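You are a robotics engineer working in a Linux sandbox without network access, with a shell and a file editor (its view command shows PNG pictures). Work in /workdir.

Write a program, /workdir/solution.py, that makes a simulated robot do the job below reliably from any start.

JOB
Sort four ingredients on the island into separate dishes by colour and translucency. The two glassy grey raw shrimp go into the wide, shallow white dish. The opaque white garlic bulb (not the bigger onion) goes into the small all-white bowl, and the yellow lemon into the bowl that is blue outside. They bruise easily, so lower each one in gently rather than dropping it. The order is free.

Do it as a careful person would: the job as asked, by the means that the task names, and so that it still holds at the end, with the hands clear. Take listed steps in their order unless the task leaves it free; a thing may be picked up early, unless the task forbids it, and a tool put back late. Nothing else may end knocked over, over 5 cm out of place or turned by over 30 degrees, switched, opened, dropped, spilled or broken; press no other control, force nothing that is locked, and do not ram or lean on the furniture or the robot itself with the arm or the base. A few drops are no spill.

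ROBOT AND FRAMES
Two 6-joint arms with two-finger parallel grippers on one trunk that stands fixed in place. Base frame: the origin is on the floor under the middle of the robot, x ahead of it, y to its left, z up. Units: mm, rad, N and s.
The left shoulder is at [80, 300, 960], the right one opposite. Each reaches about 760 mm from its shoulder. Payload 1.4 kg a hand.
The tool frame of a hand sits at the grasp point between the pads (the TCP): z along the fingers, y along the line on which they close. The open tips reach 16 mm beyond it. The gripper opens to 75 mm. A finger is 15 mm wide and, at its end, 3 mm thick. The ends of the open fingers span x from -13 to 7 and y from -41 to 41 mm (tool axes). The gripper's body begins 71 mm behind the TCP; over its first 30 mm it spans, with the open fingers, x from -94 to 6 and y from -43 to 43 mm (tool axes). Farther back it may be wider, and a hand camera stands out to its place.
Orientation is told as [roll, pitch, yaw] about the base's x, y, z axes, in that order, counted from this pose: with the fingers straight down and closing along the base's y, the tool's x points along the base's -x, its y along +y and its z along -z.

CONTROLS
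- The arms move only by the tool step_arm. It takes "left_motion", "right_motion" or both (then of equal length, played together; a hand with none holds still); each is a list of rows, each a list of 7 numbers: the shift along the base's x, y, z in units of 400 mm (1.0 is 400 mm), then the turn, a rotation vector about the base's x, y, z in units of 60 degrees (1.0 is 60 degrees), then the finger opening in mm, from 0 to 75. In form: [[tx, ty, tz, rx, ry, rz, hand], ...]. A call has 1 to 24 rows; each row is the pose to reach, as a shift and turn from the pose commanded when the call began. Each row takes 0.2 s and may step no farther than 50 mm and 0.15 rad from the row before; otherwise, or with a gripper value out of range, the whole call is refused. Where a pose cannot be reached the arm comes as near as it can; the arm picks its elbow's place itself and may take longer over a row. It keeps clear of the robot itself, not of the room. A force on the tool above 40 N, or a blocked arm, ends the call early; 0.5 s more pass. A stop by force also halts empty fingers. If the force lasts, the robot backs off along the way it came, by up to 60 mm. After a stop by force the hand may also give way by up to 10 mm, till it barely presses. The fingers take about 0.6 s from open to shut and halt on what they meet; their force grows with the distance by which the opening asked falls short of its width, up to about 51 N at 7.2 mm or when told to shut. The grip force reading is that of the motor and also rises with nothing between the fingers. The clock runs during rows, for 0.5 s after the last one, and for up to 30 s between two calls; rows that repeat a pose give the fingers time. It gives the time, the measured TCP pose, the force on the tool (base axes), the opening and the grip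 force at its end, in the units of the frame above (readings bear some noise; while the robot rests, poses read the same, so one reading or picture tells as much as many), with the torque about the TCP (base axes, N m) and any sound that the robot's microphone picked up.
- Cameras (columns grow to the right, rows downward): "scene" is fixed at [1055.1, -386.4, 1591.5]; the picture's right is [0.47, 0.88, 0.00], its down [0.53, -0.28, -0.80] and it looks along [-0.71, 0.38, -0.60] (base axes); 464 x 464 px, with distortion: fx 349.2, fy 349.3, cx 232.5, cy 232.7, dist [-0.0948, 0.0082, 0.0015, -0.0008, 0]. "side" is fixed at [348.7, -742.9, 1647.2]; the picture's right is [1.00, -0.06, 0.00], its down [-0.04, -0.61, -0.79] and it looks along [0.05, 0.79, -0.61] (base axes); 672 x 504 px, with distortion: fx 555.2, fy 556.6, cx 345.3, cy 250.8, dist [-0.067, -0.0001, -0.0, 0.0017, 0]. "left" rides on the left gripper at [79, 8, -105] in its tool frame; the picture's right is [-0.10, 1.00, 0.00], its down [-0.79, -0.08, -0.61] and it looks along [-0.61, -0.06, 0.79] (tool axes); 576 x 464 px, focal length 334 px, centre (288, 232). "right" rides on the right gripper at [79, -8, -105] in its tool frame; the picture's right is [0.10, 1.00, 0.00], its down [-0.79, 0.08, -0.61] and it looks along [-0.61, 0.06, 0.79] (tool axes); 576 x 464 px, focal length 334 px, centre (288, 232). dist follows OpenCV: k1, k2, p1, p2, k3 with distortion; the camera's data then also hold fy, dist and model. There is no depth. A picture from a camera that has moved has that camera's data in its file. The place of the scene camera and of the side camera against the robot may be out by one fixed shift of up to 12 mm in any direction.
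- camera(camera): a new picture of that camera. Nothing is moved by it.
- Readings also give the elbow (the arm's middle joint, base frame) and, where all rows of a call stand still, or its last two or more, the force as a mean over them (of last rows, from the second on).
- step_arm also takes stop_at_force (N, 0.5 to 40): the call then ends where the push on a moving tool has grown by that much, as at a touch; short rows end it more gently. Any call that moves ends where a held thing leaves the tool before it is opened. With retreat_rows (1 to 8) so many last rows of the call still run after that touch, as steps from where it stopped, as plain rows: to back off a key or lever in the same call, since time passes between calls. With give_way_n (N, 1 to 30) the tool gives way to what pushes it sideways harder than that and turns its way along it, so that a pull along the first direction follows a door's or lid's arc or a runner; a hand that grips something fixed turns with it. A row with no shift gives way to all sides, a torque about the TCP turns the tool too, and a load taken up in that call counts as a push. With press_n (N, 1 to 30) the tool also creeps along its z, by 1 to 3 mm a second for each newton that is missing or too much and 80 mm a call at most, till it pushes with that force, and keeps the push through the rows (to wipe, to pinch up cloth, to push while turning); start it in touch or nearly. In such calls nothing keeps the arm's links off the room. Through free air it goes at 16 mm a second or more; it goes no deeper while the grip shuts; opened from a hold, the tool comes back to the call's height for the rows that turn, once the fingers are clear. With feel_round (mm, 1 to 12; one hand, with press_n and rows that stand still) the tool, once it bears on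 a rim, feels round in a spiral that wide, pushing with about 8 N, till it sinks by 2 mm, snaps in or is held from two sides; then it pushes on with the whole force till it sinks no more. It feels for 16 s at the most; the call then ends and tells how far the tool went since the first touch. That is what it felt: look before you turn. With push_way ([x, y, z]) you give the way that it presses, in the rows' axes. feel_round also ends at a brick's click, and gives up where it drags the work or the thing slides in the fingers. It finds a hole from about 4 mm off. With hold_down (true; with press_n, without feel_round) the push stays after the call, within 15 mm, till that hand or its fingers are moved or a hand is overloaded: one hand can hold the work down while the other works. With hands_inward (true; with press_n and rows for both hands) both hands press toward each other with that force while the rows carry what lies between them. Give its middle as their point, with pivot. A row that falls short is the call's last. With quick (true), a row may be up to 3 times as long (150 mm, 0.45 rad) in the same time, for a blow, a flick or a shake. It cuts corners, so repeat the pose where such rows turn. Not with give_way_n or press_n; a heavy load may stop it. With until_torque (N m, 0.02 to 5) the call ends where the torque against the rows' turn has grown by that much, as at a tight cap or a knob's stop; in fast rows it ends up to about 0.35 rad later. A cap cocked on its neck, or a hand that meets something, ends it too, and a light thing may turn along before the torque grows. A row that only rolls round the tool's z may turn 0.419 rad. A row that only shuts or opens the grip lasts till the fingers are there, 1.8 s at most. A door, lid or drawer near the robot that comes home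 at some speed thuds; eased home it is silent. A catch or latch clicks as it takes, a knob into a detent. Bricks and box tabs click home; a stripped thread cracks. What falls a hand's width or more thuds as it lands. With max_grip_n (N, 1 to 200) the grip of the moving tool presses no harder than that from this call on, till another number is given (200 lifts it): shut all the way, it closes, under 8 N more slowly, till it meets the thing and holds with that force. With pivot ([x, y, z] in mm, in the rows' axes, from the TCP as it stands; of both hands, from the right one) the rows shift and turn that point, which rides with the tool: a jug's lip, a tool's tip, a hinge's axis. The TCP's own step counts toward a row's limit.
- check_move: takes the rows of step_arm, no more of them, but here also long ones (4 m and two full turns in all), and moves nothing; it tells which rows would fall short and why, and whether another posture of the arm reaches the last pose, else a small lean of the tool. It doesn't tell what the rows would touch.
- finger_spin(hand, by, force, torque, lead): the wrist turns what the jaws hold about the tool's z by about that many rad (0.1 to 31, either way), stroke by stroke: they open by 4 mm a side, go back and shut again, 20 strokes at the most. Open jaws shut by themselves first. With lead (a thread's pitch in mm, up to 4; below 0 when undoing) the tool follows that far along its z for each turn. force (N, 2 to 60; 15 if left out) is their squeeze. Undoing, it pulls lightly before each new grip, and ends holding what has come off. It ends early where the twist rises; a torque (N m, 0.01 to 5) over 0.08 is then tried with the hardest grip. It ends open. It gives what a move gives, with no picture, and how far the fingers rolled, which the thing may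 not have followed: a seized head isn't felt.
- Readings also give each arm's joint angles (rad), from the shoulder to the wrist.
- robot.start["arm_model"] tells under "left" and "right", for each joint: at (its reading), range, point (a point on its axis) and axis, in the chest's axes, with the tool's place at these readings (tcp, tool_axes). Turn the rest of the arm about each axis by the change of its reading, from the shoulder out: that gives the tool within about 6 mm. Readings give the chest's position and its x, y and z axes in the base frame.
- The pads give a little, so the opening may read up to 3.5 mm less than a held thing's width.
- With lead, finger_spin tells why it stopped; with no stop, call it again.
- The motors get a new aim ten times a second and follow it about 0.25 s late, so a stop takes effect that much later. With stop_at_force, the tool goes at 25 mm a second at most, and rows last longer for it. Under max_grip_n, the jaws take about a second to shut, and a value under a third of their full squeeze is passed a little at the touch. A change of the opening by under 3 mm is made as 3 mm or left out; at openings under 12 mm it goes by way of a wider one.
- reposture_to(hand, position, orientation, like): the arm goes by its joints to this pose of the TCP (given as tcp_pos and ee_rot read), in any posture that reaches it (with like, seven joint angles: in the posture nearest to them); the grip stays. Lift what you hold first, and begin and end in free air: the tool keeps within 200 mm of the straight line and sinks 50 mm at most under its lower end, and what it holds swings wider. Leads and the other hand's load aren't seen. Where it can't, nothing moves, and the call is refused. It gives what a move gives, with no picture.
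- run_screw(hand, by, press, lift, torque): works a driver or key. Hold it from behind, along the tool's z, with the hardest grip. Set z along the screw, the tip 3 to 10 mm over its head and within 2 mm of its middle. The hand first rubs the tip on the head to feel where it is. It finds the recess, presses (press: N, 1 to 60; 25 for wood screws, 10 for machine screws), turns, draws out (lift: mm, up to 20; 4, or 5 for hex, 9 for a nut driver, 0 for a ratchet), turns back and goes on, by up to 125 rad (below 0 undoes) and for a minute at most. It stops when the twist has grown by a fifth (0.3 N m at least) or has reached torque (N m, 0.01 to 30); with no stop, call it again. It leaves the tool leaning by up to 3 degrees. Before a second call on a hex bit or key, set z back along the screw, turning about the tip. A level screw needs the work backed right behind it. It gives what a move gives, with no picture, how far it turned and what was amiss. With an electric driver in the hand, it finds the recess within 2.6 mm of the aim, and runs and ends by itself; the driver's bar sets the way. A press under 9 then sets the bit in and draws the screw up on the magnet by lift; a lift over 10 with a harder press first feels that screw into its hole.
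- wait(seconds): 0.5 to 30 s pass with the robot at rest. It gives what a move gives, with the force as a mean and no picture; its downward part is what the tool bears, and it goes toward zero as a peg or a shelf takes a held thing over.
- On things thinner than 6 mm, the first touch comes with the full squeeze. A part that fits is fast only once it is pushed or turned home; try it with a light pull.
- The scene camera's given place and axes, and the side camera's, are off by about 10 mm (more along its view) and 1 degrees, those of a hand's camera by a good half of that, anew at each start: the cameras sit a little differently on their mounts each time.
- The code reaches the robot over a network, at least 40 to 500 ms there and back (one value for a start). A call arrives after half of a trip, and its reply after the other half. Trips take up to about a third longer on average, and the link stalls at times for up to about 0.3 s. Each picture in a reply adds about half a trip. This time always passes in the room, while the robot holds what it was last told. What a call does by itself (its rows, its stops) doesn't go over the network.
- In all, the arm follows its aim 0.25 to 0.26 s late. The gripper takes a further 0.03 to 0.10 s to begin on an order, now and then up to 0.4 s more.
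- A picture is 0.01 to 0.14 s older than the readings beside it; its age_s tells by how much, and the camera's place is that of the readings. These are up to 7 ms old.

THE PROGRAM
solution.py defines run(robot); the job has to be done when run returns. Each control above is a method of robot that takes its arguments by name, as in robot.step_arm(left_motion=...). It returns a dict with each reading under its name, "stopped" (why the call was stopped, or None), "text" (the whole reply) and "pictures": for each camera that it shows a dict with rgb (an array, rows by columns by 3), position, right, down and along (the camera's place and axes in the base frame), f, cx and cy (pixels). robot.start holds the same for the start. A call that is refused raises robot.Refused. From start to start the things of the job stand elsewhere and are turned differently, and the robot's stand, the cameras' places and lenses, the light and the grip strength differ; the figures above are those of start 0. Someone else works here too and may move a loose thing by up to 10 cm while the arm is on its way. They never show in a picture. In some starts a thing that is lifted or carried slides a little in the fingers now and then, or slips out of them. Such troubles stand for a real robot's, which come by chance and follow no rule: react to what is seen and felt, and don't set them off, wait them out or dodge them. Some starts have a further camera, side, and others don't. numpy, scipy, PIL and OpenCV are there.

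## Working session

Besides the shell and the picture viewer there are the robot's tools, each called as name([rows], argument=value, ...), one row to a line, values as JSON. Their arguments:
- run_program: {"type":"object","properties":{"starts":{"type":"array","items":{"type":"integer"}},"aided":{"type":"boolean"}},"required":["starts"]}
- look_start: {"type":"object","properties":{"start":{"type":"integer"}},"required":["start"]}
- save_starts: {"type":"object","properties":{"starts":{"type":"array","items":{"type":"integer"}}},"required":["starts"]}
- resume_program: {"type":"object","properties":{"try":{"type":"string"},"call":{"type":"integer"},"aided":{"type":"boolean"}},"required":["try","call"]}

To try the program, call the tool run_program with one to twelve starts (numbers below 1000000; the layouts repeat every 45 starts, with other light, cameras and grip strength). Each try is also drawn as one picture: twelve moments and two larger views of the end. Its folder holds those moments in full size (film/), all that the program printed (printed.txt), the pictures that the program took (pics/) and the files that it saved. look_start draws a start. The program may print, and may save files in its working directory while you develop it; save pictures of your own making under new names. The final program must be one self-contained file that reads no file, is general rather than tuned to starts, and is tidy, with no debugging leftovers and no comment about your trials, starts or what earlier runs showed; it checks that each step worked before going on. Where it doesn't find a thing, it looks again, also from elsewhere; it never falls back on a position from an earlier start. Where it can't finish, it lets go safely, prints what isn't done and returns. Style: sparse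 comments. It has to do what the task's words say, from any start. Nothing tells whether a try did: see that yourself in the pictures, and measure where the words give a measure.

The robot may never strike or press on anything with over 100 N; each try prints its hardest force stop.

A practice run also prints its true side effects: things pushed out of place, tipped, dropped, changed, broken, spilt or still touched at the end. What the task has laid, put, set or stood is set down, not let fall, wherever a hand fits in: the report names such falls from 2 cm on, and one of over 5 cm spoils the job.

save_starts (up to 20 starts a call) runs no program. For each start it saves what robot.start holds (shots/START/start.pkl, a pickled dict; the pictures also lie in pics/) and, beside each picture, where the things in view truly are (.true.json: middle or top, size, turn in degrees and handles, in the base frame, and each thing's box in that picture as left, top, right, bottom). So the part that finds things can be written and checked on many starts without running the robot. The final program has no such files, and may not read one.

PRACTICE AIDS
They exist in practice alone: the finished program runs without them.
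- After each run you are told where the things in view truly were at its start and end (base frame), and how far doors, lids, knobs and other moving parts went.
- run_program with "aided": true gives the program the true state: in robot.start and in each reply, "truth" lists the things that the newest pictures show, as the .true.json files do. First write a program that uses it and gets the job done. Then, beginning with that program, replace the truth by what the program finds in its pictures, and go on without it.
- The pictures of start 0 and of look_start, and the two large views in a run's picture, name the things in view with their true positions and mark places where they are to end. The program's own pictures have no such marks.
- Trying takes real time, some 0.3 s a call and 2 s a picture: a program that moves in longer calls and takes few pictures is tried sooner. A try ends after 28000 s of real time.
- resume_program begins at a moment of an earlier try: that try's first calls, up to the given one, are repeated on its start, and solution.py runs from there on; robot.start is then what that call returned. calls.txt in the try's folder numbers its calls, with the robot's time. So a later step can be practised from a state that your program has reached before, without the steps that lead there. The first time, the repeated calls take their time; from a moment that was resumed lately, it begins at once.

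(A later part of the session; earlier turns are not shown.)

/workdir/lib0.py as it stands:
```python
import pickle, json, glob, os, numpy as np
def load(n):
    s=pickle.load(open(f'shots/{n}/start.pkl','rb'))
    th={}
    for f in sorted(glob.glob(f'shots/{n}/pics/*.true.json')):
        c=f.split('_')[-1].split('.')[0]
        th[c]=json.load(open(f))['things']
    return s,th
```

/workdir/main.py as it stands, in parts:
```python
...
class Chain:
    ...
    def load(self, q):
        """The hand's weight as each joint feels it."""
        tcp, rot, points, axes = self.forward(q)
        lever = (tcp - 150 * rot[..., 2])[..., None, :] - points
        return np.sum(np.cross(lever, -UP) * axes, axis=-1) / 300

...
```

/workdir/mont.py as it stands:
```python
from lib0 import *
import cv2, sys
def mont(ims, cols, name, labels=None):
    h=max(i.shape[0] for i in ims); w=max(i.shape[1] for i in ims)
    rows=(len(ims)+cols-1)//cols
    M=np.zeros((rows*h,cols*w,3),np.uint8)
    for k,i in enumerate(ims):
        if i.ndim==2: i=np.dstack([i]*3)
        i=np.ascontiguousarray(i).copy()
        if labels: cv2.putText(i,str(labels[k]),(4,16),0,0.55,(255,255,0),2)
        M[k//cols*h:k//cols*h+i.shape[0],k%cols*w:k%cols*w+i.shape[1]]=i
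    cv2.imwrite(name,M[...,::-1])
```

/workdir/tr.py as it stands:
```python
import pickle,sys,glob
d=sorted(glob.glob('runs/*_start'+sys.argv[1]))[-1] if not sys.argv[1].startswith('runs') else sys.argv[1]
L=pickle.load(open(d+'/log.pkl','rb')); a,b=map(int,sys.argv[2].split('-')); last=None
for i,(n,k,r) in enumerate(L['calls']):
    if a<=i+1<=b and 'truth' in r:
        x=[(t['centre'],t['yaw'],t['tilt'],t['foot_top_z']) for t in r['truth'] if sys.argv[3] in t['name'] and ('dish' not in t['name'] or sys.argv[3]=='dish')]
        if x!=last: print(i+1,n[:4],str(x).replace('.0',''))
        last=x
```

```bash
cd /workdir && cut -c1-150 runs/015_start68/log.txt | awk '$1>=79 && $1<=91'; python3 tr.py 68 79-92 shrimp; echo; cut -c1-150 runs/015_start69/log.txt | awk '$1>=130 && $1<=136 || $1>=148'; python3 tr.py 69 130-136 garlic; python3 tr.py 69 146-159 shrimp
```

```text
 79 151.7   drive r 9 [ 502.2 -178.6 1105.4] miss [ 0.5 -0.6 -4.6] F [-5.0, -2.3, -5.2] gap 74.8 0.0 
 80 151.7   spot garlic [([8.6, 5.2, 0.0], 20, 1, np.float64(0.83))]
 80 151.7   left garlic [ 704. -131.  939.]
 80 151.7   grip (array([476.6, 470.6, 928. ]), array([  0., -10.,  -3.]), np.float64(5.9))
 80 151.7 == shrimp left [483. 460. 916.]
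 81 156.1   drive r 13 [ 262.7 -341.2 1081.4] miss [ 2.7 -1.2  1.4] F [2.6, -0.1, 2.5] gap 74.8 0.1 
 82 158.8   drive l 10 [ 449.2  444.5 1043.5] miss [ 0.7 -1.6  3.5] F [-5.9, -2.6, -4.6] gap 75.1 0.1 
 83 158.8   spot shrimp [([-1.3, -0.2, 0.0], -2, 1, np.float64(0.93))]
 83 158.8   grip (array([475.6, 470.6, 928. ]), array([ -0., -10.,  -5.]), np.float64(6.3))
 84 162.0   drive l 6 [472.9 470.3 963.5] miss [ 0.  -0.6  3.7] F [7.3, 3.5, 2.9] gap 51.0 0.1 
 85 163.3   drive l 3 [471.4 470.3 960.5] miss [-1.4 -0.9  2.8] F [-7.5, -3.2, -2.6] gap 47.9 0.1 
 85 163.3   crept [-1.4 -0.6  0.6]
 86 163.3   spot shrimp [([-0.1, 1.3, 0.0], 0, 1, np.float64(0.92))]
 86 163.3   grip (array([475.6, 472. , 928. ]), array([  0., -10.,  -5.]), np.float64(6.1))
 87 166.5   drive l 7 [474.7 472.1 935. ] miss [-0.8 -0.   3. ] F [7.0, 2.6, 5.1] gap 47.9 0.1 
 88 167.8   drive l 3 [474.9 472.  934.5] miss [-1.1 -0.1  6.7] F [6.3, 3.0, 4.9] gap 47.9 0.1 
 89 169.2   drive l 3 [475.1 471.4 934. ] miss [-1.2 -0.7 10.1] F [7.1, 2.5, 7.6] gap 47.9 0.4 
 89 169.2   crept [-0.5 -0.6  6. ]
 90 173.4   drive l 3 [475.9 473.4 932.9] miss [-0.4  1.4  9. ] F [-3.0, -1.6, 1.0] gap 0.0 0.4 
 90 173.4 SETBACK the fingers missed the shrimp
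 91 174.9   drive l 3 [476.1 473.4 932.8] miss [-0.2  1.4  8.9] F [-1.4, 1.2, 2.3] gap 15.0 0.1 
79 step [([504, -113, 916], -78, 4, [907, 924]), ([493, 459, 916], -39, 4, [907, 924])]
87 step [([504, -113, 916], -78, 4, [907, 924]), ([493, 458, 916], -39, 6, [906, 926])]
88 step [([504, -113, 916], -78, 4, [907, 924]), ([493, 459, 916], -39, 6, [906, 925])]
90 step [([504, -113, 916], -78, 4, [907, 924]), ([496, 463, 916], -38, 4, [908, 924])]
91 step [([504, -113, 916], -78, 4, [907, 924]), ([496, 459, 916], -36, 4, [907, 924])]

130 250.5   drive r 3 [ 410.9 -454.7  929.9] miss [-1.4  0.3  1.4] F [-6.7, 2.6, -2.2] gap 74.5 0.0 
130 250.5   crept [-0.8 -0.2 -1.5]
131 253.0   drive r 3 [ 411.1 -454.7  929.6] miss [-1.2  0.3  1.1] F [-0.5, 0.6, 0.7] gap 55.4 10.1 
132 255.5   drive r 9 [ 402.9 -449.3  973.9] miss [-1.   0.6 -8.8] F [4.8, -3.6, -0.5] gap 55.4 10.0 
134 264.4   drive r 15 [ 610.5 -415.3 1051.5] miss [-3.1 -1.5 -0.5] F [-1.5, 0.3, -1.2] gap 0.8 0.0 HARNESS DROP
134 264.4 SETBACK carry HARNESS DROP
134 264.4 SETBACK HARNESS DROP
135 265.9   drive r 3 [ 610.6 -415.4 1051.5] miss [ 0.1 -0.1  0. ] F [-4.3, 0.5, -2.3] gap 15.6 0.0 
136 268.3   drive r 8 [ 481.2 -379.6 1102.8] miss [ 3.8  0.9 -7.2] F [4.9, -0.4, 2.7] gap 74.9 0.1 
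148 291.2   slide -2.0
148 291.2   rim [6.2 0.9] 0.77
148 291.2   release [ 524.  -171.4  935.7] [-20. -40.  14.] [ -0. -24.  18.] 1.2
149 294.1   drive r 5 [ 520.3 -168.9  985.4] miss [ 2.1  4.  -4.3] F [3.6, 1.3, 1.4] gap 14.8 2.7 
150 295.5   drive r 3 [ 519.5 -172.   984.3] miss [ 2.7  3.3 -8. ] F [6.0, 2.3, 2.1] gap 14.8 3.0 
150 295.5   crept [ 1.3  0.9 -5.4]
151 295.5   slide -2.0
152 299.2   drive r 12 [ 524.6 -169.5  937.8] miss [ 0.8  2.  -1.8] F [2.6, 1.0, 2.3] gap 14.8 3.0 
153 301.1    TEXT stopped in row 3 (right hand): the held thing left the tool; the commanded pose is now the measured one []
153 301.1   drive r 3 [ 524.8 -170.1  934.2] miss [ 1.4  2.5 -4. ] F [-0.8, 0.9, 1.8] gap 12.1 25.2 stopped in row 3 (right hand): the held thing left
153 301.1 SETBACK carry stopped in row 3 (right hand): the held thing left the tool; the commanded pose is now the measured one
154 303.8    TEXT stopped in row 8 (right hand): the held thing left the tool; the commanded pose is now the measured one []
154 303.8   drive r 9 [ 520.6 -171.2 1039.9] miss [ 0.7  0.5 -0.1] F [-0.2, 0.0, -0.3] gap 0.0 0.0 stopped in row 8 (right hand): the held thing left 
155 305.6   drive r 5 [ 538.7 -136.8 1031.4] miss [ 0.2 -1.2  4.4] F [-1.2, -0.7, 0.7] gap 0.0 0.1 
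155 305.6 SETBACK carry the shrimp slipped out
155 305.6 SETBACK the shrimp slipped out
156 307.1   drive r 3 [ 539.8 -136.1 1029.2] miss [ 1.3 -0.5  2.2] F [-1.4, -0.9, 0.6] gap 14.8 0.0 
157 309.5   drive r 8 [ 396.3 -185.3 1109.9] miss [ 2.4  0.3 -0.1] F [6.7, 1.3, 6.0] gap 74.9 0.1 
158 309.5   spot shrimp [([40.9, 29.2, 0.0], -51, -1, np.float64(0.83))]
158 309.5   left shrimp [ 590. -114.  922.]
159 313.7   drive r 10 [ 263.3 -341.5 1081.1] miss [ 3.3 -1.5  1.1] F [1.5, 0.6, 2.5] gap 74.9 0.2 
130 step [([422, -458, 936], -79, 0, [910, 961])]
131 step [([423, -457, 936], -79, 0, [910, 961])]
132 step [([414, -453, 979], -79, 1, [953, 1006])]
133 step [([651, -426, 939], -176, 132, [900, 978])]
134 step [([653, -425, 936], -175, 131, [895, 976])]
146 step [([490, -348, 947], -66, 4, [938, 956]), ([532, -100, 921], 148, 4, [912, 929])]
147 step [([550, -140, 1016], 20, 13, [1004, 1028]), ([532, -100, 921], 148, 4, [912, 929])]
149 step [([535, -171, 973], 20, 8, [963, 983]), ([532, -100, 921], 148, 4, [912, 929])]
150 step [([534, -174, 972], 20, 8, [962, 982]), ([532, -100, 921], 148, 4, [912, 929])]
152 step [([539, -172, 925], 20, 8, [915, 935]), ([532, -100, 921], 148, 4, [912, 929])]
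153 step [([540, -173, 921], 20, 7, [911, 931]), ([532, -100, 921], 148, 4, [912, 929])]
154 step [([592, -108, 919], -59, 170, [908, 930]), ([532, -100, 921], 148, 4, [912, 929])]
```

```bash
cd /workdir && cut -c1-170 runs/015_start67/log.txt | awk '$1>=144 && $1<=156'; python3 tr.py 67 147-156 lemon;  cut -c1-170 runs/015_start67/log.txt | awk '$1>=79 && $1<=89'; python3 tr.py 67 78-90 shrimp; python3 - <<'E'
import pickle,cv2
from mont import mont
ims=[];lab=[]
for d,ids in (('015_start66',(73,76,78,60)),('015_start67',(146,63)),('015_start69',(106,))):
    L=pickle.load(open(f'runs/{d}/log.pkl','rb'))
    for i in ids:
        if L['calls'][i-1][0]=='camera': ims.append(list(L['calls'][i-1][2]['pictures'].values())[0]['rgb']); lab.append(f'{d[-2:]}:{i}')
mont(ims[-6:],3,'view/a.png',lab[-6:])
E
```

```text
144 309.9   drive l 24 [ 529.6  -42.8 1024.9] miss [ 3.9  0.6 -1.8] F [-1.9, 1.5, -1.6] gap 17.1 7.4 
145 310.9   drive l 1 [ 528.8  -43.9 1025.4] miss [ 3.8  1.2 -1.6] F [-4.7, 4.6, -2.3] gap 17.1 7.2 
146 310.9   slide -1.0
146 310.9 NOTE rim not found 0.0 75
147 314.3   drive l 8 [ 464.9    1.2 1076.3] miss [ 5.2 -0.8 -5.7] F [3.3, -2.3, 2.1] gap 17.1 7.6 
148 314.3   slide -1.0
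148 314.3   rim [-2.9  1. ] 0.77
148 314.3   release [544.2 -13.2 936.6] [-20.   40.   15.1] [  0. -32. -36.] 2.7
149 318.2   drive l 9 [539.7 -11.3 994. ] miss [ 0.5 -1.4  3.4] F [-6.4, 3.4, -1.6] gap 17.1 7.2 
149 318.2   crept [ 0.5 -1.4  3.4]
150 318.2   slide -2.0
151 322.1   drive l 11 [546.5 -15.4 938.9] miss [ 2.4 -2.3 -1.6] F [-2.4, 1.7, -0.8] gap 17.1 6.7 
152 324.6    TEXT stopped in row 3 (left hand): the held thing left the tool; the commanded pose is now the measured one []
152 324.6   drive l 3 [548.1 -16.2 948. ] miss [ 5.5 -4.5  9.1] F [-3.0, 0.3, -1.0] gap 0.0 0.1 stopped in row 3 (left hand): the held thing left the tool; the commanded 
152 324.6 SETBACK carry stopped in row 3 (left hand): the held thing left the tool; the commanded pose is now the measured one
152 324.6 SETBACK stopped in row 3 (left hand): the held thing left the tool; the commanded pose is now the measured one
153 326.2   drive l 3 [547.2 -15.9 947.2] miss [-0.9  0.3 -0.8] F [-0.9, 0.3, -0.4] gap 15.1 0.0 
154 328.6   drive l 8 [ 541.6  -10.5 1034.8] miss [ 0.3  1.2 -5.1] F [5.6, -2.8, 2.3] gap 15.1 0.0 
155 331.2   drive l 9 [ 395.    67.5 1103.3] miss [ 2.   0.5 -6.7] F [0.2, -0.2, -2.7] gap 75.1 0.1 
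156 331.2   spot shrimp [([-1.2, 1.3, 0.0], -6, 1, np.float64(0.91))]
156 331.2   left shrimp [544. -24. 922.]
147 step [([694, 203, 947], 159, 64, [902, 993])]
 79 164.8   drive r 8 [ 264.  -340.4 1080.6] miss [ 4.  -0.4  0.6] F [2.7, 0.9, 2.4] gap 75.1 0.0 
 79 164.8 NOTE push shrimp [523. 275. 916.] [-68.  18.   0.] [-26.   0.  66.] -30
 80 170.6   drive l 3 [ 265.2  339.2 1077.8] miss [ 4.4 -1.1 -3. ] F [0.8, 1.0, 1.3] gap 2.3 0.1 
 81 174.0   drive l 13 [526.  280.7 981.5] miss [ 0.1  0.7 -0.9] F [-5.1, -0.3, -0.7] gap 2.3 0.2 
 81 174.0   crept [ 0.1  0.7 -0.9]
 82 177.3   drive l 13 [551.4 270.2 936.1] miss [3.  0.1 4. ] F [-0.3, 0.2, 1.7] gap 2.3 0.0 
 83 178.7   drive l 3 [551.  269.4 930.5] miss [ 3.6 -0.   3.1] F [-5.4, 0.2, -0.3] gap 2.3 0.0 
 84 180.1   drive l 3 [550.5 268.3 929.2] miss [ 3.9 -1.1  3. ] F [-1.4, -0.2, 1.2] gap 2.3 0.1 
 84 180.1   crept [ 0.8 -0.9  0.8]
 85 185.7   drive l 24 [461.4 294.2 946.6] miss [  2.1  -1.9 -10. ] F [-0.7, -0.6, -1.8] gap 2.3 0.1 
 86 188.1   drive l 8 [453.1 299.7 974.8] miss [ 4.4 -1.  -7.6] F [3.5, 0.5, 0.6] gap 2.3 0.0 
 87 190.0   drive l 6 [ 447.   303.5 1032.6] miss [ 3.8 -0.6 -7.4] F [-2.3, -1.0, -3.0] gap 2.3 0.0 
 88 193.4   drive l 13 [ 295.1  286.8 1107.2] miss [ 6.2 -1.5 -2.8] F [0.9, 1.5, 0.6] gap 75.1 0.0 
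 89 193.4   spot shrimp [([74.6, 49.8, 0.0], -159, 1, np.float64(0.9))]
 89 193.4 NOTE left outside shrimp [530. 343. 916.]
 89 193.4   grip (array([516.5, 231.6, 937.5]), array([  0., -20.,  -2.]), np.float64(1.0))
 89 193.4 == lemon left [519. 232. 938.]
78 came [([406, -188, 916], 122, 4, [907, 924]), ([522, 347, 916], 48, 4, [907, 924])]
```

View /workdir/view/a.png

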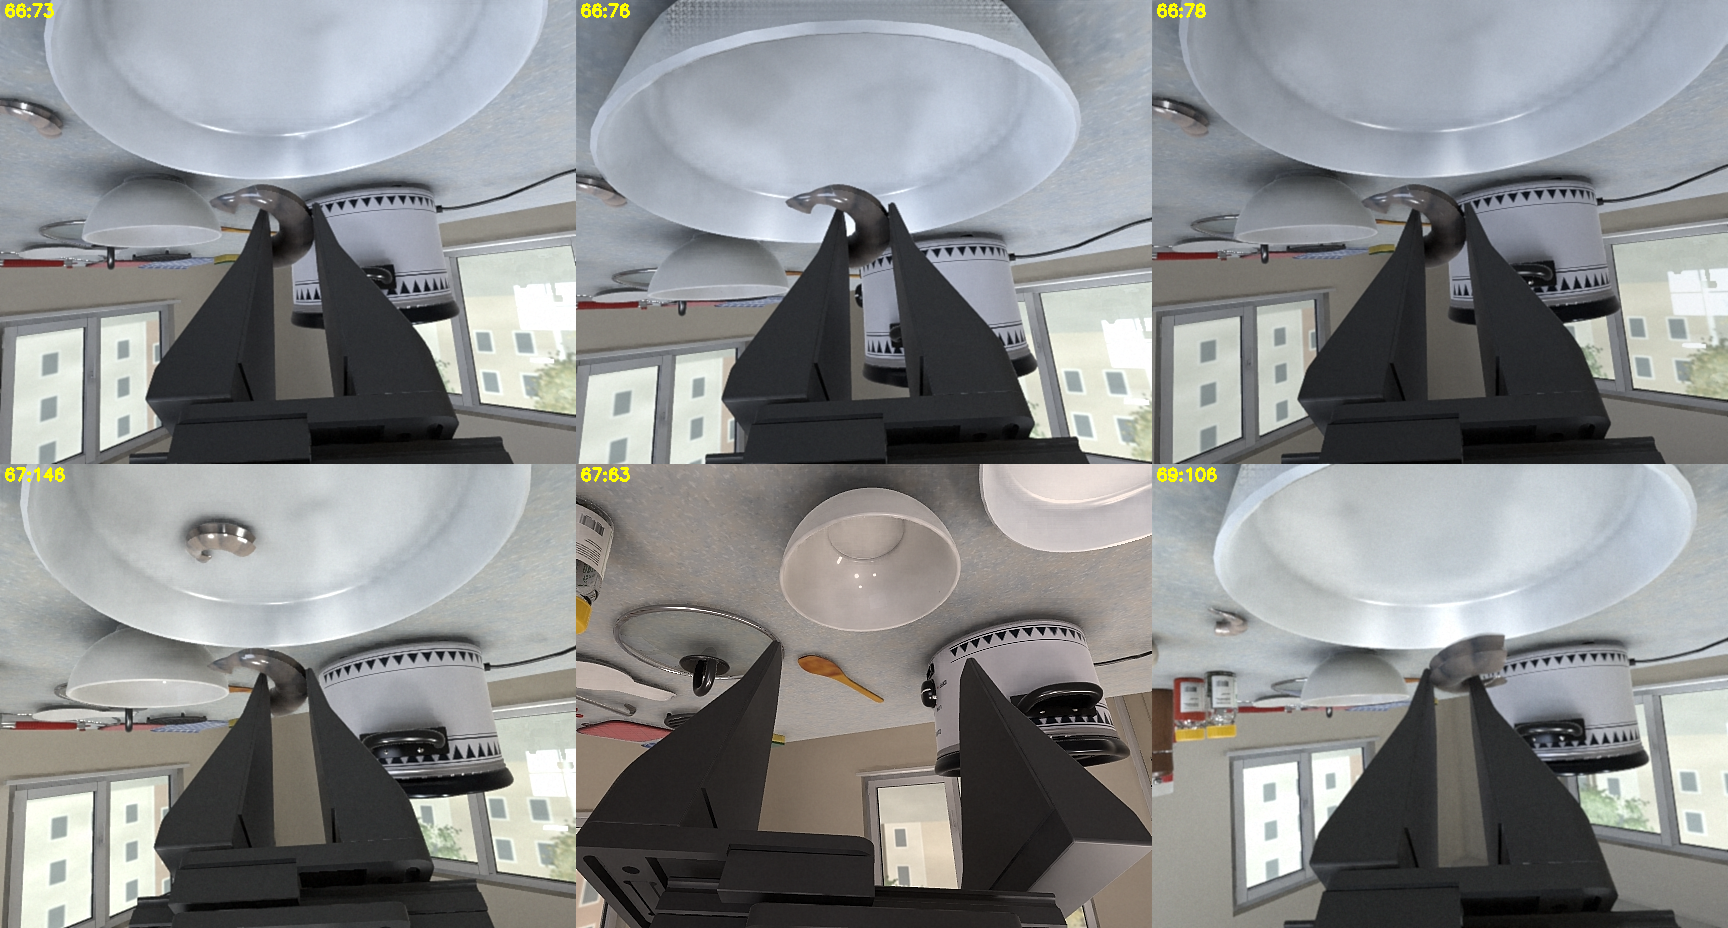

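```bash
cd /workdir && python3 tr.py 67 54-300 garlic | head -8; grep -E "garlic|vessels" runs/015_start67/log.txt | cut -c1-170 | tail -22;  python3 tr.py 66 56-200 garlic | head; grep -E "garlic" runs/015_start66/log.txt | cut -c1-170
```

```text
54 step [([487, -380, 974], -69, 2, [947, 1001])]
55 step [([442, -493, 936], -2, 103, [893, 979])]
56 step [([422, -513, 930], -63, 120, [892, 969])]
277 step [([423, -512, 930], -64, 120, [891, 969])]
278 step [([403, -501, 964], -63, 122, [926, 1003])]
279 step [([583, -266, 1049], -21, 133, [1009, 1089])]
281 step [([611, -266, 1006], -23, 128, [967, 1045])]
282 step [([612, -267, 1008], -23, 128, [969, 1046])]
 30  39.5 garlic [([494.0, -394.0], np.float64(0.92))]
 30  39.5 vessels {'white bowl': ([598.5, -270.1], 0.88), 'dish': ([559.1, -64.3], 0.85), 'blue bowl': ([688.8, 210.2], 0.75)} jars [[491.0, -481.0], [461.0, -550.0]]
 43  83.7 == garlic right [ 494. -394.  931.]
 46  90.3   spot garlic [([3.7, 1.7, 0.0], 0, 0, np.float64(0.89))]
 49  94.2   spot garlic [([-1.2, 0.4, 0.0], 0, 1, np.float64(0.82))]
 59 118.5   spot garlic []
 61 121.4   spot garlic []
 63 125.3   spot garlic []
 63 125.3 NOTE left unseen garlic None
185 375.2 garlic []
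185 375.2 vessels {'white bowl': ([600.8, -270.8], 0.9), 'dish': ([561.3, -64.4], 0.84), 'blue bowl': ([689.7, 211.3], 0.75)} jars [[493.0, -482.0], [463.0, -552.0]]
213 419.7 garlic []
213 419.7 vessels {'white bowl': ([600.9, -269.9], 0.92), 'dish': ([560.8, -63.6], 0.84), 'blue bowl': ([689.7, 211.3], 0.75)} jars [[493.0, -482.0], [463.0, -551.0]]
241 465.1 garlic []
241 465.1 vessels {'white bowl': ([601.2, -269.4], 0.91), 'dish': ([561.1, -63.5], 0.84), 'blue bowl': ([689.7, 211.3], 0.75)} jars [[494.0, -481.0], [464.0, -551.0]]
269 514.4 garlic [([428.0, -509.0], np.float64(0.86))]
269 514.4 vessels {'white bowl': ([601.2, -269.2], 0.9), 'dish': ([561.3, -63.2], 0.83), 'blue bowl': ([689.7, 211.3], 0.75)} jars [[494.0, -482.0], [464.0, -551.0]]
269 514.4 == garlic right [ 428. -509.  931.]
271 521.1   spot garlic [([-4.6, 2.7, 0.0], 0, 1, np.float64(0.85))]
273 525.0   spot garlic [([-0.5, -0.8, 0.0], 0, 1, np.float64(0.79))]
295 570.5   spot garlic [([-4.9, 1.5, 0.0], -34, 1, np.float64(0.81))]
295 570.5   left garlic [ 611. -266.  939.]
56 step [([373, -221, 936], -72, 0, [910, 962])]
57 step [([364, -224, 936], -72, 2, [910, 963])]
58 step [([363, -224, 936], -72, 0, [910, 961])]
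 30  33.4 garlic [([374.0, -219.0], np.float64(0.9))]
 46  78.8 == garlic right [ 374. -219.  931.]
 49  84.2   spot garlic [([1.4, -3.0, 0.0], 0, 1, np.float64(0.91))]
 51  86.8   spot garlic [([0.3, -0.1, 0.0], 0, 1, np.float64(0.85))]
 60 108.0 NOTE left unseen garlic None
197 346.3 garlic [([366.0, -226.0], np.float64(0.92))]
197 346.3 == garlic right [ 366. -226.  931.]
199 352.3   spot garlic [([0.1, -0.2, 0.0], 0, 1, np.float64(0.91))]
202 356.2   spot garlic [([-0.3, -0.3, 0.0], 0, 1, np.float64(0.89))]
220 391.6   spot garlic [([7.2, -0.3, 0.0], 16, 1, np.float64(0.79))]
220 391.6   left garlic [ 642. -307.  939.]
```

```bash
cd /workdir && ls && wc -l src/*.py && cat build.sh && cat edit.py && cat dev_solution.py && cat dev.json
```

```text
__pycache__
ba.py
build.sh
cache
crops.py
dev.json
dev_solution.py
dv.py
edit.py
exp1.py
final.py
kfit.py
kin.py
lib0.py
main.py
mkshr.py
mont.py
mot.py
pics
plan.py
pv.py
reg.py
rp.py
runs
shots
solution.py
src
src_v1
src_v2
start0
t1.py
t10.py
t11.py
t2.py
t3.py
t4.py
t5.py
t6.py
t7.py
t8.py
t9.py
t_far.py
t_fr.py
t_g.py
t_g2.py
t_grips.py
t_lay.py
t_mem.py
t_outer.py
t_plan.py
t_prep.py
t_push.py
t_reg.py
t_shape.py
t_shr.py
t_slide.py
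t_th.py
t_v.py
t_ves.py
tr.py
view
viz.py
  359 src/p1_geom.py
  418 src/p2_find.py
  216 src/p3_arm.py
  210 src/p4_plan.py
  428 src/p5_job.py
 1631 total
#!/bin/bash
cd /workdir; python3 - <<'P'
import glob
s='\n\n'.join(open(f).read() for f in sorted(glob.glob('src/p*.py')))
open('main.py','w').write(s+'\n\ndef log(*a):\n    pass\n')
open('final.py','w').write(''.join(l for l in s.splitlines(True) if not l.rstrip().endswith('#DBG')))
P
def sub(path, pairs):
    s=open(path).read()
    for a,b in pairs:
        assert s.count(a)==1,(path,a,s.count(a))
        s=s.replace(a,b)
    open(path,'w').write(s)
import sys; sys.path.insert(0,'/workdir')
import main, pickle, traceback, numpy as np, time, os, json
np.set_printoptions(suppress=True, linewidth=200)
CFG=json.load(open('/workdir/dev.json'))
class Wrap:
    def __init__(s, robot):
        s.r=robot; s.start=robot.start; s.Refused=robot.Refused; s.calls=[]; s.f=open('log.txt','w'); s.clock=0; s.old=[]
        if CFG.get('resume'):
            L=pickle.load(open('/workdir/runs/'+CFG['resume'][0]+'/log.pkl','rb'))
            s.start=L['start']; s.old=L['calls'][:CFG['resume'][1]]
            s.old[-1]=(*s.old[-1][:2],robot.start); print('resumed:',robot.start.get('stopped'),robot.start.get('right_finger_gap'),robot.start.get('left_finger_gap'))
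        s.rng=np.random.default_rng(int(abs(sum(s.start['pictures']['scene']['position']))*10)+CFG.get('seed',0))
        s.count=None; s.drops=0
    def note(s, name, kw, call):
        if s.old:
            while name=='camera' and s.old[0][0]!=name: s.old.pop(0)
            reply=s.old.pop(0)[2] if s.old[0][0]==name else s.last
            if name=='step_arm': s.last=reply
        else: reply=call(**kw)
        s.clock=reply.get('clock',s.clock)
        s.calls.append((name,kw,dict(reply)))
        if reply.get('stopped') or 'sound' in str(list(reply)): s.log('   TEXT', reply.get('stopped'), [(k,v) for k,v in reply.items() if 'sound' in k or 'hear' in k])
        return reply
    def step_arm(s, **kw):
        """With CFG drop: the test harness opens the hand on the way, to practise the recovery."""
        if 'max_grip_n' in kw:
            s.count=int(s.rng.integers(8,26)) if s.rng.random()<CFG.get('drop',0) and s.drops<3 else None
        elif s.count is not None:
            key=next(k for k in kw if k.endswith('_motion')); rows=kw[key]
            if rows[0][6]>0: s.count=None
            elif s.count<=len(rows):
                k=max(s.count,1); s.count=None; s.drops+=1
                rows=[r[:6]+[0.0 if i<k-1 else 75.0] for i,r in enumerate(rows[:k+2])]
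                s.note('step_arm',{key:rows},s.r.step_arm)
                reply=dict(s.note('step_arm',{key:[[0,0,0,0,0,0,0.0]]},s.r.step_arm)); reply['stopped']='HARNESS DROP'
                return reply
            else: s.count-=len(rows)
        return s.note('step_arm',kw,s.r.step_arm)
    def camera(s, **kw): return s.note('camera',kw,s.r.camera)
    def log(s,*a):
        print(f'{len(s.calls):3d} {s.clock:5.1f}',*a,file=s.f,flush=True)
        if str(a[0]).startswith(('SETBACK','NOTE')) and not str(a[0]).endswith('carry'): print(len(s.calls),*[str(x)[:70] for x in a])
def run(robot):
    w=Wrap(robot); main.log=w.log
    try: main.run(w)
    except Exception:
        traceback.print_exc(file=sys.stdout)
    cams=[(v.hand,v.camera,v.matched) for v in w.sorter.atlas.views]
    pickle.dump(dict(start=w.start,calls=w.calls,cams=cams,unknowns=w.sorter.atlas.unknowns,tips={a.hand:(a.lens,a.tip_shift) for a in w.sorter.arms}),open('log.pkl','wb'))
{"drop":0.55}
```

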